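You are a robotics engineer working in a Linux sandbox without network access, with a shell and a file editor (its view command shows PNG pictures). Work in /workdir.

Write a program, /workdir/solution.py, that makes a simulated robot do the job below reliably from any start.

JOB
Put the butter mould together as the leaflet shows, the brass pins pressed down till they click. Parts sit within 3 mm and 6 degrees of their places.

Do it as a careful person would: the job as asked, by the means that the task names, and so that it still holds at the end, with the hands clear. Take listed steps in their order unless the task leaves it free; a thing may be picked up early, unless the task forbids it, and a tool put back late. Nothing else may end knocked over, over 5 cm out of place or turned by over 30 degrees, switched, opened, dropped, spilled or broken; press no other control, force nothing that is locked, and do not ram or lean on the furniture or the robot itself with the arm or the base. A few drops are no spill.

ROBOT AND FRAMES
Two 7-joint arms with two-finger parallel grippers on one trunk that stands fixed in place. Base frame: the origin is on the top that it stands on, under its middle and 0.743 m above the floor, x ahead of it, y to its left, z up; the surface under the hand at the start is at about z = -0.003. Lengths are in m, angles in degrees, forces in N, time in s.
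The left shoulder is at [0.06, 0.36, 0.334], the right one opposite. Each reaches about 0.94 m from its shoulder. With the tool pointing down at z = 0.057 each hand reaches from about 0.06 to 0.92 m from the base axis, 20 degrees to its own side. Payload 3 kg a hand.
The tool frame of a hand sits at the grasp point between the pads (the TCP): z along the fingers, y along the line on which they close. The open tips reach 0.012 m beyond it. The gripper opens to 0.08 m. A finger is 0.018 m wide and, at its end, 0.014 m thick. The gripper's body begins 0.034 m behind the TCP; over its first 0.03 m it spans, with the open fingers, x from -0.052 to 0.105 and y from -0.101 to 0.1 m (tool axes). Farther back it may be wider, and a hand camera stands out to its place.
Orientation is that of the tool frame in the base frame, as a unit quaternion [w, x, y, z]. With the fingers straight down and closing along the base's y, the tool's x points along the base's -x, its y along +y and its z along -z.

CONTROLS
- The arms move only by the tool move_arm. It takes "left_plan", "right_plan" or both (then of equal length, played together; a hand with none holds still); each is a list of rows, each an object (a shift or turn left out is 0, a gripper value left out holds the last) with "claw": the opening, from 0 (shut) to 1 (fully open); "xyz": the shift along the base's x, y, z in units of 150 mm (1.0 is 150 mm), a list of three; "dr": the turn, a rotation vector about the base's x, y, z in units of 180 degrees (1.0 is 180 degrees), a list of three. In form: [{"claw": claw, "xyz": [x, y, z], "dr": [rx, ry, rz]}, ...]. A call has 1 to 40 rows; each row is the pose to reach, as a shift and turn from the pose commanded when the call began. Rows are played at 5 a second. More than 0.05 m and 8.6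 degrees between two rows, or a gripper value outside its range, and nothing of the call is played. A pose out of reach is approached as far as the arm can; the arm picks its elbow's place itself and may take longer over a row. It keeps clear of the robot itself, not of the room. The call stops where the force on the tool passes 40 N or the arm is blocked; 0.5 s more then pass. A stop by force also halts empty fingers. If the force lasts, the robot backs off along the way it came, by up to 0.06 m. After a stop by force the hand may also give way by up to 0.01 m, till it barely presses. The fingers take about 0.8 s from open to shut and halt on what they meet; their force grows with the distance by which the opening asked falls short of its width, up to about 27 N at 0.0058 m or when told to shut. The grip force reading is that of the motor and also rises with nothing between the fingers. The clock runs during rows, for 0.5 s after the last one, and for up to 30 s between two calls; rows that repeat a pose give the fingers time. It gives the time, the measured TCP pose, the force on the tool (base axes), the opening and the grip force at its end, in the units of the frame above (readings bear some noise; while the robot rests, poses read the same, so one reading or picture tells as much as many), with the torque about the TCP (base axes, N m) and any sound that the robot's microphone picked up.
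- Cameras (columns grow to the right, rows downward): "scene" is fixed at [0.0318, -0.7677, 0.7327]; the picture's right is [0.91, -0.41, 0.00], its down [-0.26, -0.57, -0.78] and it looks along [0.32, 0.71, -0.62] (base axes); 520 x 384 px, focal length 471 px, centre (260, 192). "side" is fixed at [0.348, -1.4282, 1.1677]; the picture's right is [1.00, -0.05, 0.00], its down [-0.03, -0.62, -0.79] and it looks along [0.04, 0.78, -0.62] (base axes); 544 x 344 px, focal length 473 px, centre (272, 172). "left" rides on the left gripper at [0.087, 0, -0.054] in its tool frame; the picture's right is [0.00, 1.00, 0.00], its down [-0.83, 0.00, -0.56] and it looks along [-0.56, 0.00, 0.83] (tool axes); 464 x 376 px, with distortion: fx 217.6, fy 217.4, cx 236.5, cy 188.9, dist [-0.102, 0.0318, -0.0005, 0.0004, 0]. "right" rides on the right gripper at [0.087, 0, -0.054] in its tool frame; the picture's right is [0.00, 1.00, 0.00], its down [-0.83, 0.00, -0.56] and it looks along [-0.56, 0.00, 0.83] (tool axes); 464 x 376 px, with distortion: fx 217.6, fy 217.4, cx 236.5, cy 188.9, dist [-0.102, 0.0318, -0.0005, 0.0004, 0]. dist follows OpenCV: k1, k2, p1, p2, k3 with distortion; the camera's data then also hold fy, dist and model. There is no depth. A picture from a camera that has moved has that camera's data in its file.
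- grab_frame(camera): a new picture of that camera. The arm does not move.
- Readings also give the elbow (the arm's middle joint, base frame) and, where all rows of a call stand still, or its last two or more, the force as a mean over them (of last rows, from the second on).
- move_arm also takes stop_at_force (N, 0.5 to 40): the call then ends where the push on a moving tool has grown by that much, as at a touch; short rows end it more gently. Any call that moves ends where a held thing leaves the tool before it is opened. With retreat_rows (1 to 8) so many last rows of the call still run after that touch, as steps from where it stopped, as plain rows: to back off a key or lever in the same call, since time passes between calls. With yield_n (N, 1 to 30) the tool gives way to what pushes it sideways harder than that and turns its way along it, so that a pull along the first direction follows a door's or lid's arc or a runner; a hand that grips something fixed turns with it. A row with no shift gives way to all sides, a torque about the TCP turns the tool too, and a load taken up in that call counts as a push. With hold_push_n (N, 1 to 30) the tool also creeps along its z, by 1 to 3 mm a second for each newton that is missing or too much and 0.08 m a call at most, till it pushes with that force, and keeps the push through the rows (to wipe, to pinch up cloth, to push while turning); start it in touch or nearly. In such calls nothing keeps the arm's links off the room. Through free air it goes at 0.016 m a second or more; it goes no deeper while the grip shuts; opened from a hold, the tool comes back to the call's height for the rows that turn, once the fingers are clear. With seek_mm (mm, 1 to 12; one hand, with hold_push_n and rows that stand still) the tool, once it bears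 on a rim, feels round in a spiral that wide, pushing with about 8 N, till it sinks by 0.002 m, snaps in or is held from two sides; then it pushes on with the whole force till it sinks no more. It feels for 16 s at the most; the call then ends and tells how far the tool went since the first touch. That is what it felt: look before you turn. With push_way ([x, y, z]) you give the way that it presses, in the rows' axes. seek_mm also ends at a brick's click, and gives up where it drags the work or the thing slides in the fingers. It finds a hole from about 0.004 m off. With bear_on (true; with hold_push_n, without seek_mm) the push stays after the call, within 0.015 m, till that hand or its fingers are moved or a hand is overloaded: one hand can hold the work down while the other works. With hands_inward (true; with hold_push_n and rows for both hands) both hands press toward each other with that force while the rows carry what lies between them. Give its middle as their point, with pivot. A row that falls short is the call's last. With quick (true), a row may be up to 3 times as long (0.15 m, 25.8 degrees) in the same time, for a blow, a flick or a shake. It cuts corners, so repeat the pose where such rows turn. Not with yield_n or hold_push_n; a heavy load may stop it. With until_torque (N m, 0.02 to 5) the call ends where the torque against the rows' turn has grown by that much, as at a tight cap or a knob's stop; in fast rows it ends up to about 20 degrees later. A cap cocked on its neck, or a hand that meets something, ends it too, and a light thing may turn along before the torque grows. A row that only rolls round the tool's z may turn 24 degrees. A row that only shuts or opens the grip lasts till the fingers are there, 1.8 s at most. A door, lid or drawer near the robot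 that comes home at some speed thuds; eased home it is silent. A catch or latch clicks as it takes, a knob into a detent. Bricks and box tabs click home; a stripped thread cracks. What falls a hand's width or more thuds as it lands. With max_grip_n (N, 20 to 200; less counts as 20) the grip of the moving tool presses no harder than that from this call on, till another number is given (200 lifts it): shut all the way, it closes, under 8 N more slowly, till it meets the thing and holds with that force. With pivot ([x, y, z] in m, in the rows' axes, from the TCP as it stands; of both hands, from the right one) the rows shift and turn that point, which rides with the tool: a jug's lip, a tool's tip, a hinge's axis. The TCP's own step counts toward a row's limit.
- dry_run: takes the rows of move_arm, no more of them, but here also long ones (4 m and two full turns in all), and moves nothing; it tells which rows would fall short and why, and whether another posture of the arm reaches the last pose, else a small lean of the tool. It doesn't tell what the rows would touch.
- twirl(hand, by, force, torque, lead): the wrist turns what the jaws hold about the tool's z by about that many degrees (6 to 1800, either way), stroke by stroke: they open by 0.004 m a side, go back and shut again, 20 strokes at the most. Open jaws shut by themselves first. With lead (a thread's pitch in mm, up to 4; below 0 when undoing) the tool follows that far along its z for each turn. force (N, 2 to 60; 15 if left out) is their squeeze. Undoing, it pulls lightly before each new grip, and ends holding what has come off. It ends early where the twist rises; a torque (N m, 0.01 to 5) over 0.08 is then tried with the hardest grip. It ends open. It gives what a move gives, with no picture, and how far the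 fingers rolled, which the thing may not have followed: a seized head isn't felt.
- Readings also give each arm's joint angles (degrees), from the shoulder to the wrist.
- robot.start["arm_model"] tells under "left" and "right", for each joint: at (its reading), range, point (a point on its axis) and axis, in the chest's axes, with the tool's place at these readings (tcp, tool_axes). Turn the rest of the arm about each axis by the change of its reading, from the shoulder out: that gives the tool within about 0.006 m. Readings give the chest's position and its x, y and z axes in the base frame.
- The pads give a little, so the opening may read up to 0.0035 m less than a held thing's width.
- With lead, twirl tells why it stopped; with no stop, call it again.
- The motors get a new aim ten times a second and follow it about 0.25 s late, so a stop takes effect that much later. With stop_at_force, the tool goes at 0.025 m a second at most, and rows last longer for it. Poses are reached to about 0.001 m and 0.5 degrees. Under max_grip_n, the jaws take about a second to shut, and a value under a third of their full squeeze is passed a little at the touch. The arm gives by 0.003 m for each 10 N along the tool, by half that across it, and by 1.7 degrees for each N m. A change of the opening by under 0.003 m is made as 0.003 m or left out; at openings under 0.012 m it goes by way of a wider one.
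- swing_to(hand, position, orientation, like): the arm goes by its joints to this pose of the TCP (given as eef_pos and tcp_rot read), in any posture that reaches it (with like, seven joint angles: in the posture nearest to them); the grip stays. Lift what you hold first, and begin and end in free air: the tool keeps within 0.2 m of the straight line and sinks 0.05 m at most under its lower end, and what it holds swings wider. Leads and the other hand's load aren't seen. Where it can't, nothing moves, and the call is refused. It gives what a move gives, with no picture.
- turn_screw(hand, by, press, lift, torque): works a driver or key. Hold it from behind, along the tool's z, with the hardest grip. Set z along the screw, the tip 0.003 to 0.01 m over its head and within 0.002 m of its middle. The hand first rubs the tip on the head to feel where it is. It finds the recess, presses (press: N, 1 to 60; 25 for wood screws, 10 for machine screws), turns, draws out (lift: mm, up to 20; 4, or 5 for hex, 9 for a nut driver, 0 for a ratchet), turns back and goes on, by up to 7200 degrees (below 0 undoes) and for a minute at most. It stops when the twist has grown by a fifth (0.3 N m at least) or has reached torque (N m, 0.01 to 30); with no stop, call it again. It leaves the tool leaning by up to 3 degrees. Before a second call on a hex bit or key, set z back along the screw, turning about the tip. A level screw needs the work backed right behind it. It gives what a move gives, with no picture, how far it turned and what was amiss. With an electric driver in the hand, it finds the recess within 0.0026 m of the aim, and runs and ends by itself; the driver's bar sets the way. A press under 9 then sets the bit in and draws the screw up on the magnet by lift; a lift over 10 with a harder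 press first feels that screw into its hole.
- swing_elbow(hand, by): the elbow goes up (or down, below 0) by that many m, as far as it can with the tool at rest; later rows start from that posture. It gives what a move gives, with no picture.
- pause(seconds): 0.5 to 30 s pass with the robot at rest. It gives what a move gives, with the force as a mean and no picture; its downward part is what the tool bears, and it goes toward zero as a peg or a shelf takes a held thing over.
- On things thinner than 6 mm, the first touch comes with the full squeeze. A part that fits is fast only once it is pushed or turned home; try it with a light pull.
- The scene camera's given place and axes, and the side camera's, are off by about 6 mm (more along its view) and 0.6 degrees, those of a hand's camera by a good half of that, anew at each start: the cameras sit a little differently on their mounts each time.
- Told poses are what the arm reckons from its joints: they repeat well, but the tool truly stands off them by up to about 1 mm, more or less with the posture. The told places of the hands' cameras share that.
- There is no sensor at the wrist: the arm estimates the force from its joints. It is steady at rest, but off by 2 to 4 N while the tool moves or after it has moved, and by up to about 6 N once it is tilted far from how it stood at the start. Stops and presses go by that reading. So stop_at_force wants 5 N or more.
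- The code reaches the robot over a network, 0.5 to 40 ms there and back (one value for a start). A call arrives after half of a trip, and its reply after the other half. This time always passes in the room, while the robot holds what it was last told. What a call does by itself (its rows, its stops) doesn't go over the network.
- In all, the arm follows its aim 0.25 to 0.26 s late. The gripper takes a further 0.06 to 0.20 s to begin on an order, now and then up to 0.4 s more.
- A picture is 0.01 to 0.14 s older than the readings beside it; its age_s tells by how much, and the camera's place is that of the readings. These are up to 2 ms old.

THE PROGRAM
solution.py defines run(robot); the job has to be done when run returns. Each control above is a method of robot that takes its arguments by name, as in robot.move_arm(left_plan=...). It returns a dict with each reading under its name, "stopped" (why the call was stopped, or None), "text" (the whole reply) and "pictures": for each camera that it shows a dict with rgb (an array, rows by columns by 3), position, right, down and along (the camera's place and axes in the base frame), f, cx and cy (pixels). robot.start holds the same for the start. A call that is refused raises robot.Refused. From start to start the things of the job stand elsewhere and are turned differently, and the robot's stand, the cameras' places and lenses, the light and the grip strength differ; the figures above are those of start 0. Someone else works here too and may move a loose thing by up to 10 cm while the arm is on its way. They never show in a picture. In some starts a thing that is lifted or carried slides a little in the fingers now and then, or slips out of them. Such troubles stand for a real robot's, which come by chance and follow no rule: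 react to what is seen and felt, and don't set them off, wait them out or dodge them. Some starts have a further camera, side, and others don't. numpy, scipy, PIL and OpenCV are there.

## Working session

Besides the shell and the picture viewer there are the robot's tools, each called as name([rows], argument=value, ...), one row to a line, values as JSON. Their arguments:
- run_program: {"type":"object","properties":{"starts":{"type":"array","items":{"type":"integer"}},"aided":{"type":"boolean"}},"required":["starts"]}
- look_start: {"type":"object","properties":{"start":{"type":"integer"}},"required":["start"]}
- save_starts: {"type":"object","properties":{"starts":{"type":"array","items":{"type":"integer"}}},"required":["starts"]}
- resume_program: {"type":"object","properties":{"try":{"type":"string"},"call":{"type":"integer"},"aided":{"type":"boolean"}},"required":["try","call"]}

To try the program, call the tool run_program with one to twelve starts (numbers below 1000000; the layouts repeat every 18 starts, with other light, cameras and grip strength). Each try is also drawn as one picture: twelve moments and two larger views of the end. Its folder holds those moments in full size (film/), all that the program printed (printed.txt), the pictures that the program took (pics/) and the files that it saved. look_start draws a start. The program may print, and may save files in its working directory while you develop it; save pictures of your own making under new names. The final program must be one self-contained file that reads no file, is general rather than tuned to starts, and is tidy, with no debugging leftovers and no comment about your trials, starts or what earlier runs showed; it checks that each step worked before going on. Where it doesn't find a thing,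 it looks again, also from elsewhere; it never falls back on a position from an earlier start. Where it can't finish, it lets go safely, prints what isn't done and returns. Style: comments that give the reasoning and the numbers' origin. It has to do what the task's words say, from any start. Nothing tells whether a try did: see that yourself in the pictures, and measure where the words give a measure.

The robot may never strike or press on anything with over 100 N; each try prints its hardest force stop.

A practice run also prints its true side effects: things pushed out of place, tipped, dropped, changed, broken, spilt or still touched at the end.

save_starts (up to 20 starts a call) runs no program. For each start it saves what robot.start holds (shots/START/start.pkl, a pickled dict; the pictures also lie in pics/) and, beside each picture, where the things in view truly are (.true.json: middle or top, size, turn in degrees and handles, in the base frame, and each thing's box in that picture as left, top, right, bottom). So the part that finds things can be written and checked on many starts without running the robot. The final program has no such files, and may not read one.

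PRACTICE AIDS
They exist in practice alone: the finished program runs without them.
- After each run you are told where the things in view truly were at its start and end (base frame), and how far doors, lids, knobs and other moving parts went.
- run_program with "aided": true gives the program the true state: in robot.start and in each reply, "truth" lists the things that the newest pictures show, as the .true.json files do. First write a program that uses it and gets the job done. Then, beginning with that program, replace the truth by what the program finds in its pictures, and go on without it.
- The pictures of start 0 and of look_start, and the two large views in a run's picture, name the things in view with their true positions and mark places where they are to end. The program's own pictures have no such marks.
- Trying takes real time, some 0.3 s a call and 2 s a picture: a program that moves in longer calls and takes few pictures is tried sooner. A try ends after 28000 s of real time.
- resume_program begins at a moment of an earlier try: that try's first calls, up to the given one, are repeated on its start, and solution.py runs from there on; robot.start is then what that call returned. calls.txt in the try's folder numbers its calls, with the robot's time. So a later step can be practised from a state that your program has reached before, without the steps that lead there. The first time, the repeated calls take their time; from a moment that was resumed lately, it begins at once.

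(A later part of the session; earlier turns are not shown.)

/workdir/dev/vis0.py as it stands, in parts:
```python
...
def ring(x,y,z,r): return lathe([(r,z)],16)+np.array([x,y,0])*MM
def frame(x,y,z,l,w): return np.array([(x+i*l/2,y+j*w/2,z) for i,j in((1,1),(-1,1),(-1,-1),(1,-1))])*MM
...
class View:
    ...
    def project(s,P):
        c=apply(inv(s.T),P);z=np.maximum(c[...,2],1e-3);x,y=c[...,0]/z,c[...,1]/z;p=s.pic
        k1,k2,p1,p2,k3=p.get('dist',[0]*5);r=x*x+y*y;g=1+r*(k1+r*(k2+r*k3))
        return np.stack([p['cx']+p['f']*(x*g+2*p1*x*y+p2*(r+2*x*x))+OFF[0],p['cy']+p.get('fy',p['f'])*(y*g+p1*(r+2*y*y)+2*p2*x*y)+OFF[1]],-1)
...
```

View /workdir/dev/a.png

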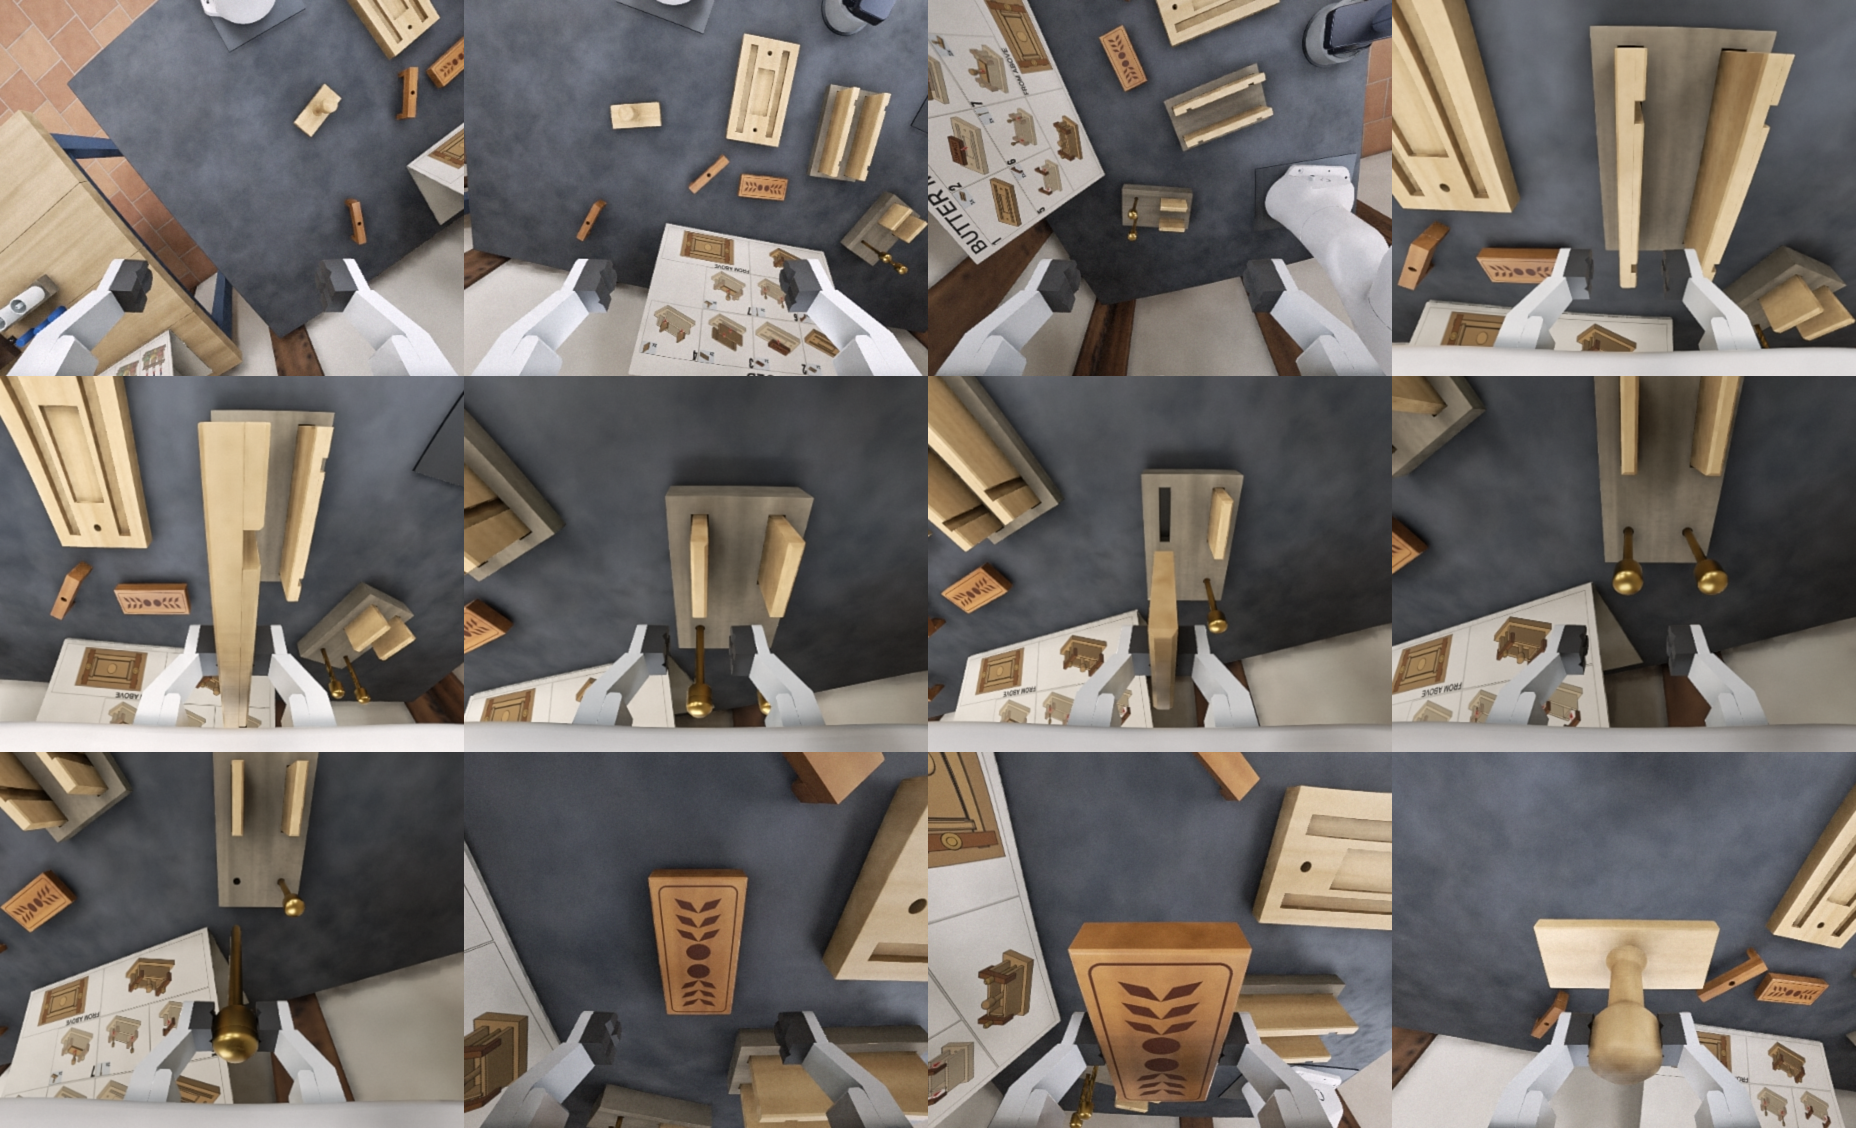

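View /workdir/dev/layouts.png

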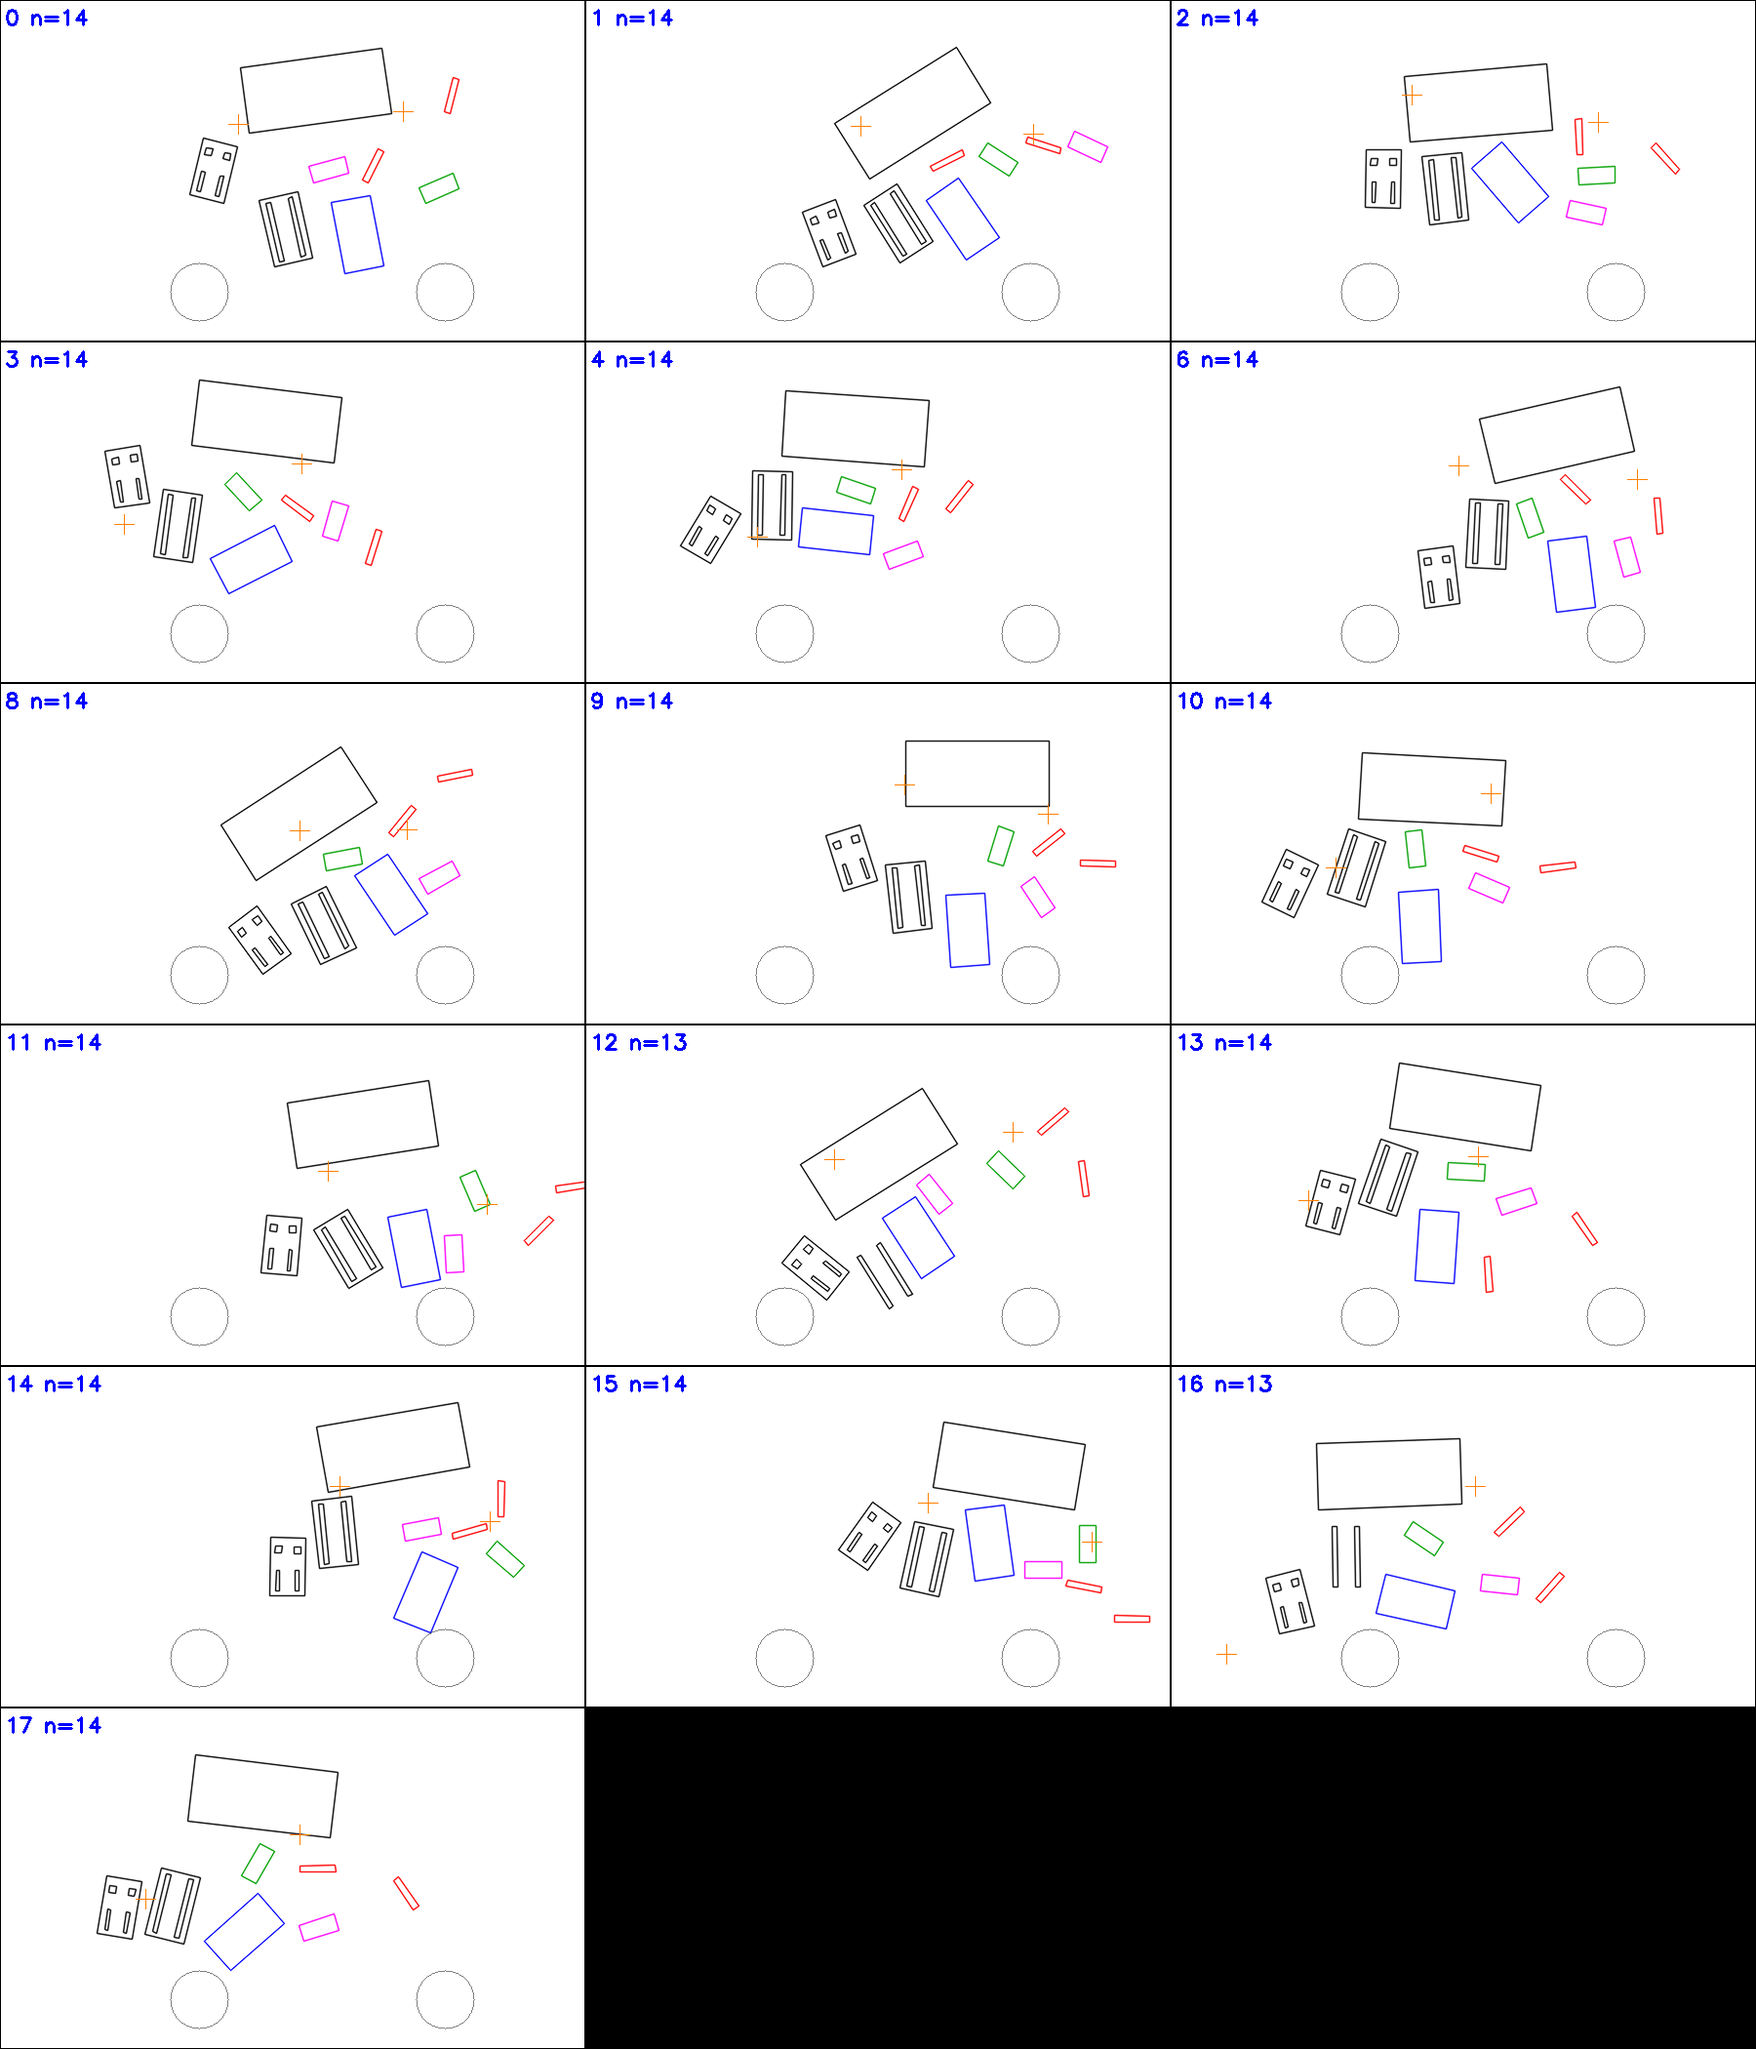

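View /workdir/dev/all_scene.png

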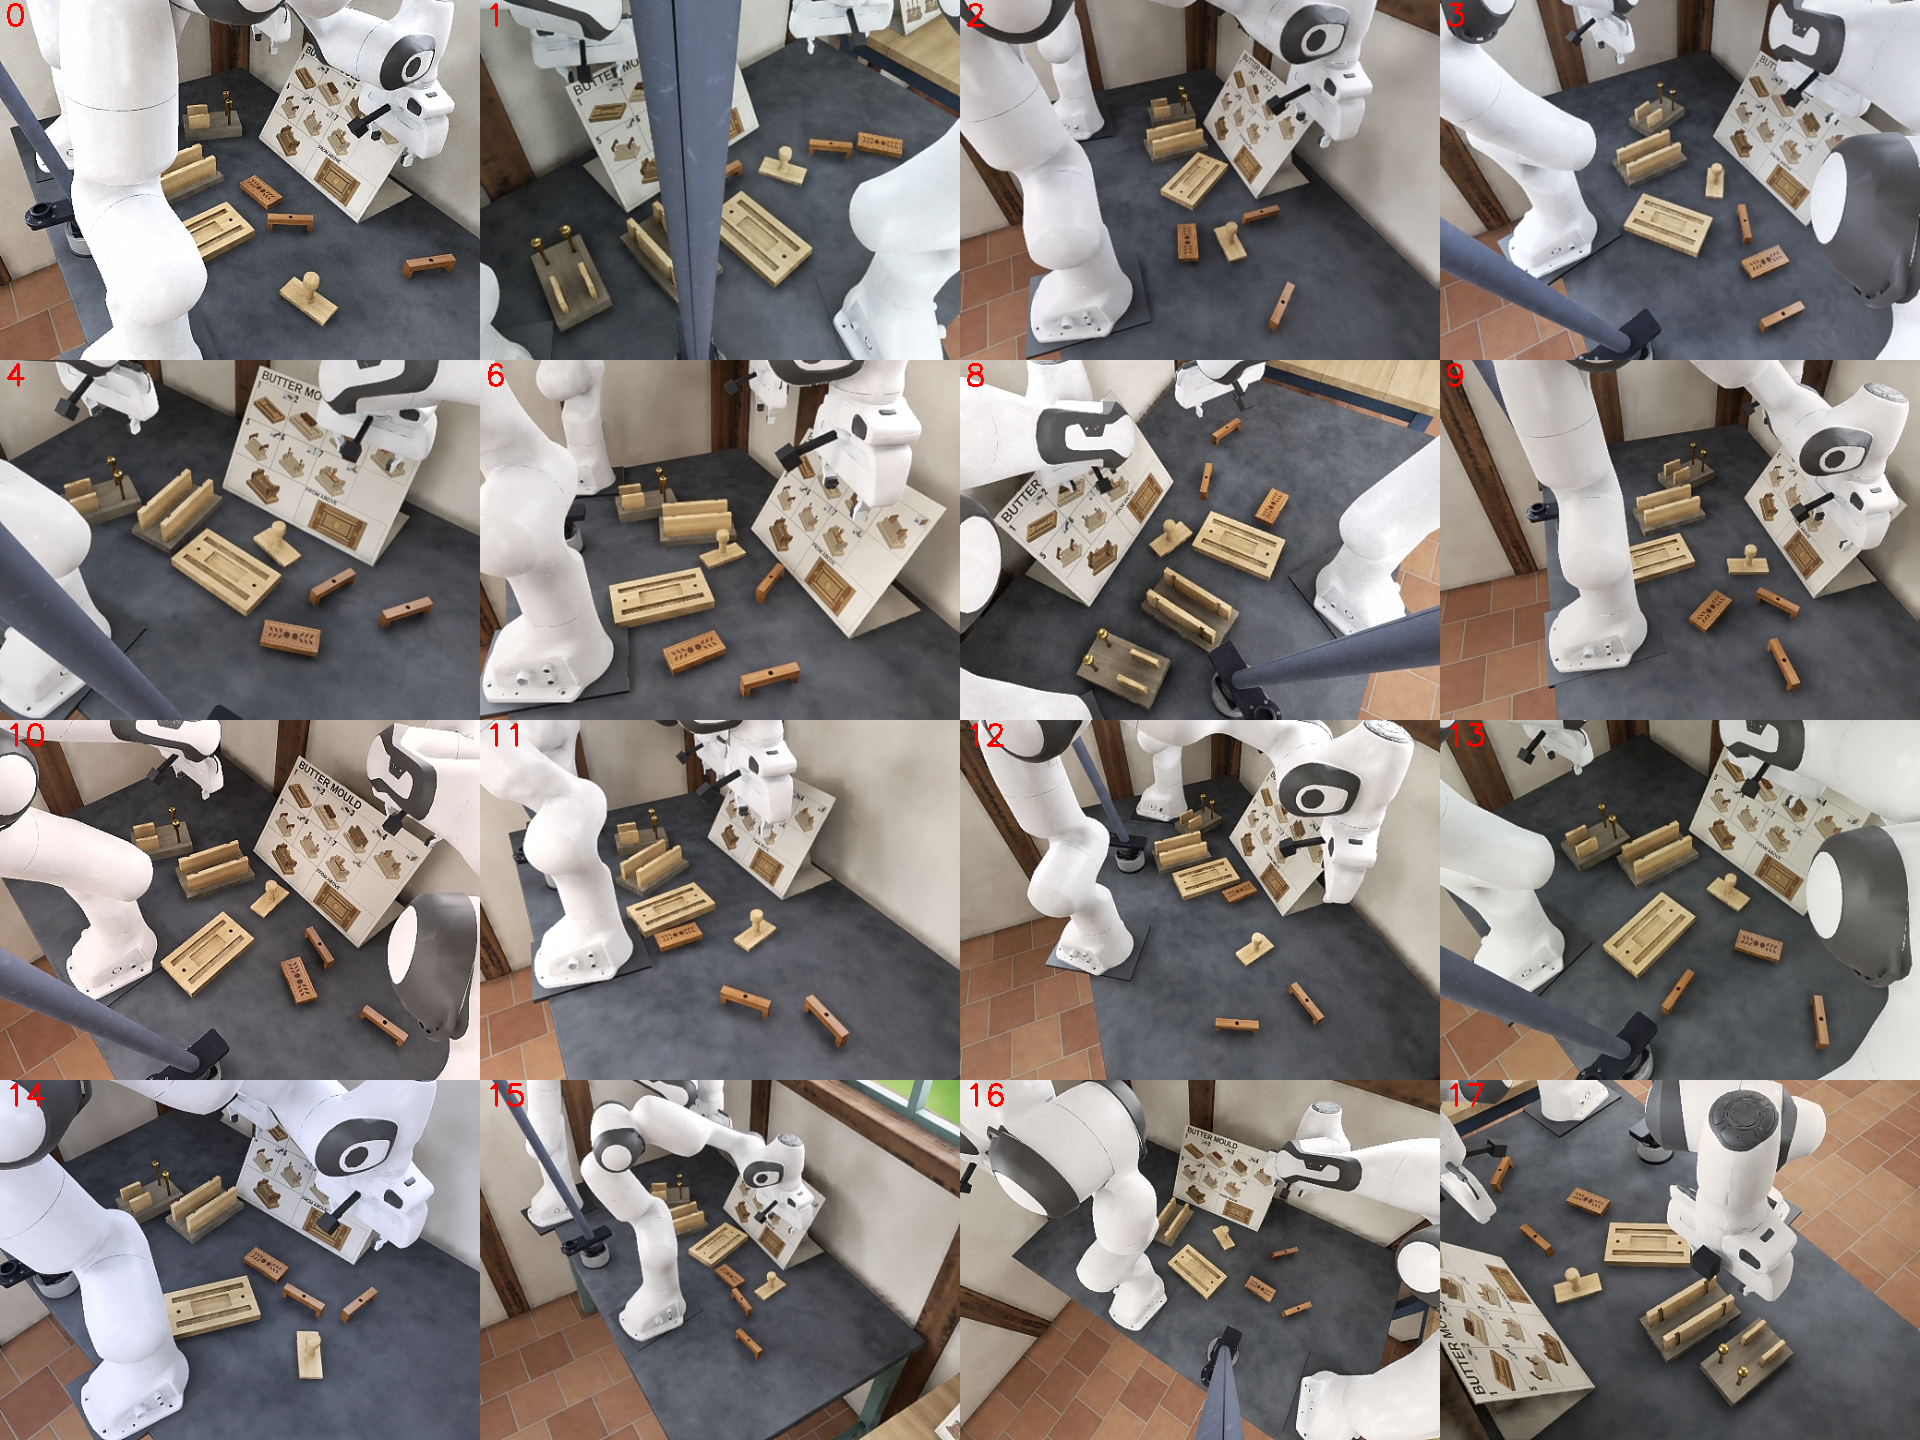

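```bash
mkdir -p /workdir/src; cd /workdir/src
cat > a_geom.py <<'E'
"""Put the butter mould together in the leaflet's order.

Print block, two grooved sides (grooves inward), two end pieces, two yokes, two
brass pins (pressed till they click), presser.

The hand cameras survey the table; things are found by colour and shape and then
measured by fitting their models' edges, which also calibrates the cameras' mounts
and gives the table's height. For each part a planner picks the arm and the grasp.
The part is measured again just before it is gripped, once more in the fingers
together with the mould, and a last time in its seat.

Poses are 4x4 matrices in the base frame. Lengths are in m unless marked mm.
"""
import itertools
from collections import namedtuple

import cv2
import numpy as np
from scipy.sparse.csgraph import dijkstra
from scipy.spatial import ConvexHull
from scipy.spatial.transform import Rotation

MM = 0.001


class Setback(Exception):
    """A step did not work; the job looks again and plans anew."""


# ---------------------------------------------------------------------------
# Poses and boxes
# ---------------------------------------------------------------------------

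def pose(position=(0, 0, 0), axes=np.eye(3)):
    T = np.eye(4)
    T[:3, :3], T[:3, 3] = axes, position
    return T


def turn(axis, degrees):
    return pose(axes=Rotation.from_euler(axis, degrees, degrees=True).as_matrix())


def place_mm(x, y, z, yaw=0):
    return pose(np.array([x, y, z]) * MM) @ turn("z", yaw)


def raised(T, height):
    return pose((0, 0, height)) @ T


def apply(T, points):
    return np.asarray(points) @ T[:3, :3].T + T[:3, 3]


def from_vector(v):
    """Pose from a shift and a rotation vector (radians)."""
    return pose(v[:3], Rotation.from_rotvec(v[3:]).as_matrix())


def to_vector(T):
    return np.r_[T[:3, 3], Rotation.from_matrix(T[:3, :3]).as_rotvec()]


inv, norm = np.linalg.inv, np.linalg.norm
DOWN = turn("y", 180)  # fingers straight down, closing along y

# Boxes with rounded corners: their poses (..., n, 4, 4) and, for each, three half
# extents and a radius. With extents of zero they also serve as capsules.
Boxes = namedtuple("Boxes", "T size")


def boxes_around(solids, radius=0.0):
    low = np.array([s.min(0) for s in solids])
    high = np.array([s.max(0) for s in solids])
    return Boxes(np.array([pose(c) for c in (low + high) / 2]),
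                 np.c_[(high - low) / 2, np.full(len(solids), radius)])


def capsule(a, b, radius):
    along = np.subtract(b, a)
    axes = Rotation.align_vectors([along], [[0, 0, 1]])[0].as_matrix()
    return Boxes(pose(a + along / 2, axes)[None], np.array([[0, 0, norm(along) / 2, radius]]))


def moved(T, boxes):
    """The boxes carried along by one pose, or by each of a stack of poses."""
    return Boxes(T[..., None, :, :] @ boxes.T, boxes.size)


def joined(groups):
    return Boxes(np.concatenate([g.T for g in groups], -3), np.vstack([g.size for g in groups]))


def clearance(moving, fixed, enough=0.06):
    """For each of a stack of box sets, its least distance from the fixed boxes.

    The gap along any direction is a lower bound of the distance. Tried are the 15
    separating axes and the line between the boxes' (nearly) closest points.
    """
    def nearest(T, half, point):
        local = np.einsum("...ji,...j->...i", T[..., :3, :3], point - T[..., :3, 3])
        local = np.clip(local, -half, half)
        return np.einsum("...ij,...j->...i", T[..., :3, :3], local) + T[..., :3, 3]

    centres = moving.T[:, :, None, :3, 3]
    rough = norm(nearest(fixed.T, fixed.size[:, :3], centres) - centres, axis=-1)
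    rough -= (norm(moving.size[:, :3], axis=1) + moving.size[:, 3])[:, None] + fixed.size[:, 3]
    k, i, j = np.nonzero(rough < enough)
    A, a, B, b = moving.T[k, i], moving.size[i], fixed.T[j], fixed.size[j]
    on_a = A[:, :3, 3]
    for _ in range(3):
        on_b = nearest(B, b[:, :3], on_a)
        on_a = nearest(A, a[:, :3], on_b)
    u, v = A[:, :3, :3].transpose(0, 2, 1), B[:, :3, :3].transpose(0, 2, 1)
    crossed = np.cross(u[:, :, None], v[:, None]).reshape(-1, 9, 3)
    axes = np.concatenate([u, v, crossed, (on_b - on_a)[:, None]], 1) + 1e-9
    axes /= norm(axes, axis=2, keepdims=True)
    gaps = (abs(axes @ (B - A)[:, :3, 3:]) - abs(axes @ A[:, :3, :3]) @ a[:, :3, None]
            - abs(axes @ B[:, :3, :3]) @ b[:, :3, None])
    least = np.full(len(moving.T), enough)
    np.minimum.at(least, k, gaps.max((1, 2), initial=-1) - a[:, 3] - b[:, 3])
    return least


E
cd /workdir; python - <<'E'
import pickle,json,glob,numpy as np
# gather the truth of all 18 layouts in one place
out={}
for s in [0,1,2,3,4,23,6,25,8,9,10,11,12,13,14,15,16,17]:
    th={}
    for f in glob.glob(f'shots/{s}/pics/*.true.json'):
        for t in json.load(open(f))['things']: th[(t['name'],tuple(t['centre']))]=t
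    out[s]=list(th.values())
    d=pickle.load(open(f'shots/{s}/start.pkl','rb'))
    L=[t for t in out[s] if t['name']=='leaflet'][0];a=np.radians(L['yaw']+90);R=np.array([[np.cos(a),np.sin(a)],[-np.sin(a),np.cos(a)]])
    f=lambda p:(R@(np.array(p[:2])-L['centre'][:2])).round(2)
    P=np.array([f(t['centre']) for t in out[s] if t['name']!='leaflet'])
    print(s,len(out[s]),L['yaw']+90,'L',f(d['left_eef_pos']),'R',f(d['right_eef_pos']),'sh',f([.06,.36]),f([.06,-.36]),'parts',P.min(0),P.max(0),'base',f([t for t in out[s] if 'base' in t['name']][0]['centre']))
pickle.dump(out,open('dev/truth18.pkl','wb'))
E
```

```text
0 14 8.0 L [-0.07  0.24] R [-0.1  -0.24] sh [-0.54  0.42] [-0.64 -0.29] parts [-0.43 -0.39] [-0.07  0.37] base [-0.43 -0.06]
1 14 32.0 L [0.05 0.15] R [-0.24 -0.27] sh [-0.24  0.6 ] [-0.62 -0.02] parts [-0.35 -0.38] [-0.11  0.43] base [-0.34  0.04]
2 14 5.0 L [0.04 0.19] R [-0.09 -0.34] sh [-0.52  0.37] [-0.58 -0.35] parts [-0.35 -0.53] [-0.12  0.33] base [-0.24 -0.07]
3 14 -7.0 L [-0.35  0.38] R [-0.11 -0.12] sh [-0.64  0.12] [-0.55 -0.59] parts [-0.41 -0.36] [-0.15  0.43] base [-0.41 -0.01]
4 14 -4.0 L [-0.34  0.26] R [-0.11 -0.14] sh [-0.61  0.17] [-0.56 -0.55] parts [-0.37 -0.32] [-0.18  0.44] base [-0.3   0.04]
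23 14 -12.0 L [-0.33  0.26] R [-0.03 -0.06] sh [-0.61  0.1 ] [-0.46 -0.61] parts [-0.33 -0.4 ] [-0.15  0.47] base [-0.33  0.04]
6 14 13.0 L [-0.02  0.3 ] R [-0.18 -0.2 ] sh [-0.44  0.67] [-0.6  -0.04] parts [-0.41 -0.24] [-0.17  0.46] base [-0.41  0.05]
25 12 37.0 L [-0.06 -0.06] R [-0.45 -0.26] sh [-0.2   0.58] [-0.64  0.01] parts [-0.42 -0.46] [-0.07  0.44] base [-0.42 -0.06]
8 14 33.0 L [-0.04  0.03] R [-0.21 -0.24] sh [-0.24  0.5 ] [-0.63 -0.1 ] parts [-0.38 -0.44] [-0.16  0.33] base [-0.35 -0.1 ]
9 14 0.0 L [-0.03  0.21] R [-0.12 -0.21] sh [-0.59  0.57] [-0.59 -0.15] parts [-0.46 -0.35] [-0.19  0.41] base [-0.46  0.03]
10 14 -3.0 L [-0.24  0.27] R [-0.   -0.17] sh [-0.55  0.15] [-0.51 -0.56] parts [-0.4  -0.38] [-0.18  0.44] base [-0.4   0.01]
11 14 9.0 L [-0.12  0.12] R [-0.29 -0.32] sh [-0.48  0.56] [-0.59 -0.15] parts [-0.42 -0.58] [-0.24  0.33] base [-0.38 -0.09]
12 13 32.0 L [0.05 0.12] R [-0.15 -0.37] sh [-0.26  0.49] [-0.64 -0.12] parts [-0.38 -0.48] [-0.13  0.38] base [-0.27  0.03]
13 14 -9.0 L [-0.34  0.41] R [-0.14 -0.06] sh [-0.65  0.18] [-0.54 -0.53] parts [-0.47 -0.4 ] [-0.19  0.38] base [-0.42  0.02]
14 14 10.0 L [-0.09  0.17] R [-0.27 -0.24] sh [-0.51  0.67] [-0.63 -0.04] parts [-0.44 -0.29] [-0.2  0.4] base [-0.44 -0.02]
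15 14 -9.0 L [-0.14  0.22] R [-0.18 -0.27] sh [-0.66  0.56] [-0.54 -0.15] parts [-0.39 -0.42] [-0.19  0.41] base [-0.23  0.02]
16 13 2.0 L [-0.51  0.49] R [-0.05 -0.25] sh [-0.54  0.08] [-0.56 -0.64] parts [-0.41 -0.46] [-0.15  0.34] base [-0.38 -0.06]
17 14 -7.0 L [-0.34  0.3 ] R [-0.1  -0.12] sh [-0.61  0.11] [-0.52 -0.6 ] parts [-0.41 -0.45] [-0.19  0.41] base [-0.4   0.01]
```

```bash
cd /workdir; python - <<'E'
import pickle,numpy as np
T=pickle.load(open('dev/truth18.pkl','rb'))
from collections import defaultdict
acc=defaultdict(list)
for s,th in T.items():
    for dn,names in(('short drainer',('brass pin','end piece')),('long drainer',('grooved side',))):
        D=[t for t in th if t['name']==dn]
        if not D: continue
        D=D[0];a=np.radians(D['yaw']);R=np.array([[np.cos(a),np.sin(a)],[-np.sin(a),np.cos(a)]])
        for t in th:
            if t['name'] in names:
                p=R@(np.array(t['centre'][:2])-D['centre'][:2])*1e3
                acc[t['name'],p[0]>0].append([*p,(t['foot_top_z'][0]-D['foot_top_z'][0])*1e3,(t['foot_top_z'][1]-D['foot_top_z'][0])*1e3,(t['yaw']-D['yaw'])%360 if t['name']=='grooved side' else 0])
for k,v in acc.items():print(k,np.mean(v,0).round(2),np.std(v,0).round(2))
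E
cat > /tmp/v.py <<'E'
import sys;sys.path.insert(0,'dev')
from vis0 import *
p,_=pickle.load(open('runs/008_start0/parts.pkl','rb'))
p5,_=pickle.load(open('runs/005_start0/parts.pkl','rb'))
mounts={'left':np.array([2,.5,-5,8,-4,-3])*1e-3,'right':np.array([2,-2.4,1.5,3.6,2,0])*1e-3,'scene':np.zeros(6),'side':np.zeros(6)}
vs=[View(x['pic'],x['h'],mounts) for x in p[1:3]]
for s,c in((0,'side'),(15,'scene'),(12,'scene'),(8,'side'),(25,'side'),(16,'side'),(9,'scene')):
    vs.append(View(pickle.load(open(f'shots/{s}/start.pkl','rb'))['pictures'][c],c,mounts))
out=[]
for v in vs:
    k=3;im=cv2.resize(v.pic['rgb'][:,:,::-1].copy(),None,fx=k,fy=k,interpolation=cv2.INTER_CUBIC)
    for z in(0,50,100,150,300,500):
        u=v.project(ring(0,0,z,50));cv2.polylines(im,[((u+.5)*k).astype(np.int32)],True,(0,255,0),1)
    c=((v.project(np.array([0,0,.1]))+.5)*k).astype(int);im=cv2.copyMakeBorder(im,600,600,600,600,0)
    out.append(im[c[1]+300:c[1]+800,c[0]+350:c[0]+850])
cv2.imwrite('dev/a.png',np.vstack([np.hstack(out[i*3:i*3+3]) for i in range(3)]))
E
python /tmp/v.py
```

```text
('end piece', np.False_) [-27.9  -39.85  16.    72.     0.  ] [0.42 0.47 0.   0.   0.  ]
('end piece', np.True_) [ 28.03 -40.11  16.    72.     0.  ] [0.38 0.44 0.   0.   0.  ]
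('brass pin', np.False_) [-27.98  49.87   6.   111.65   0.  ] [0.38 0.43 0.   0.48 0.  ]
('brass pin', np.True_) [ 28.    50.     6.   111.65   0.  ] [0.37 0.45 0.   0.48 0.  ]
('grooved side', np.False_) [-3.297e+01  4.000e-02  8.000e+00  7.200e+01  9.000e+01] [0.38 0.39 0.   0.   0.  ]
('grooved side', np.True_) [3.316e+01 3.000e-02 8.000e+00 7.200e+01 9.000e+01] [0.41 0.51 0.   0.   0.  ]/tmp/v.py:13: RuntimeWarning: invalid value encountered in cast
  u=v.project(ring(0,0,z,50));cv2.polylines(im,[((u+.5)*k).astype(np.int32)],True,(0,255,0),1)
```

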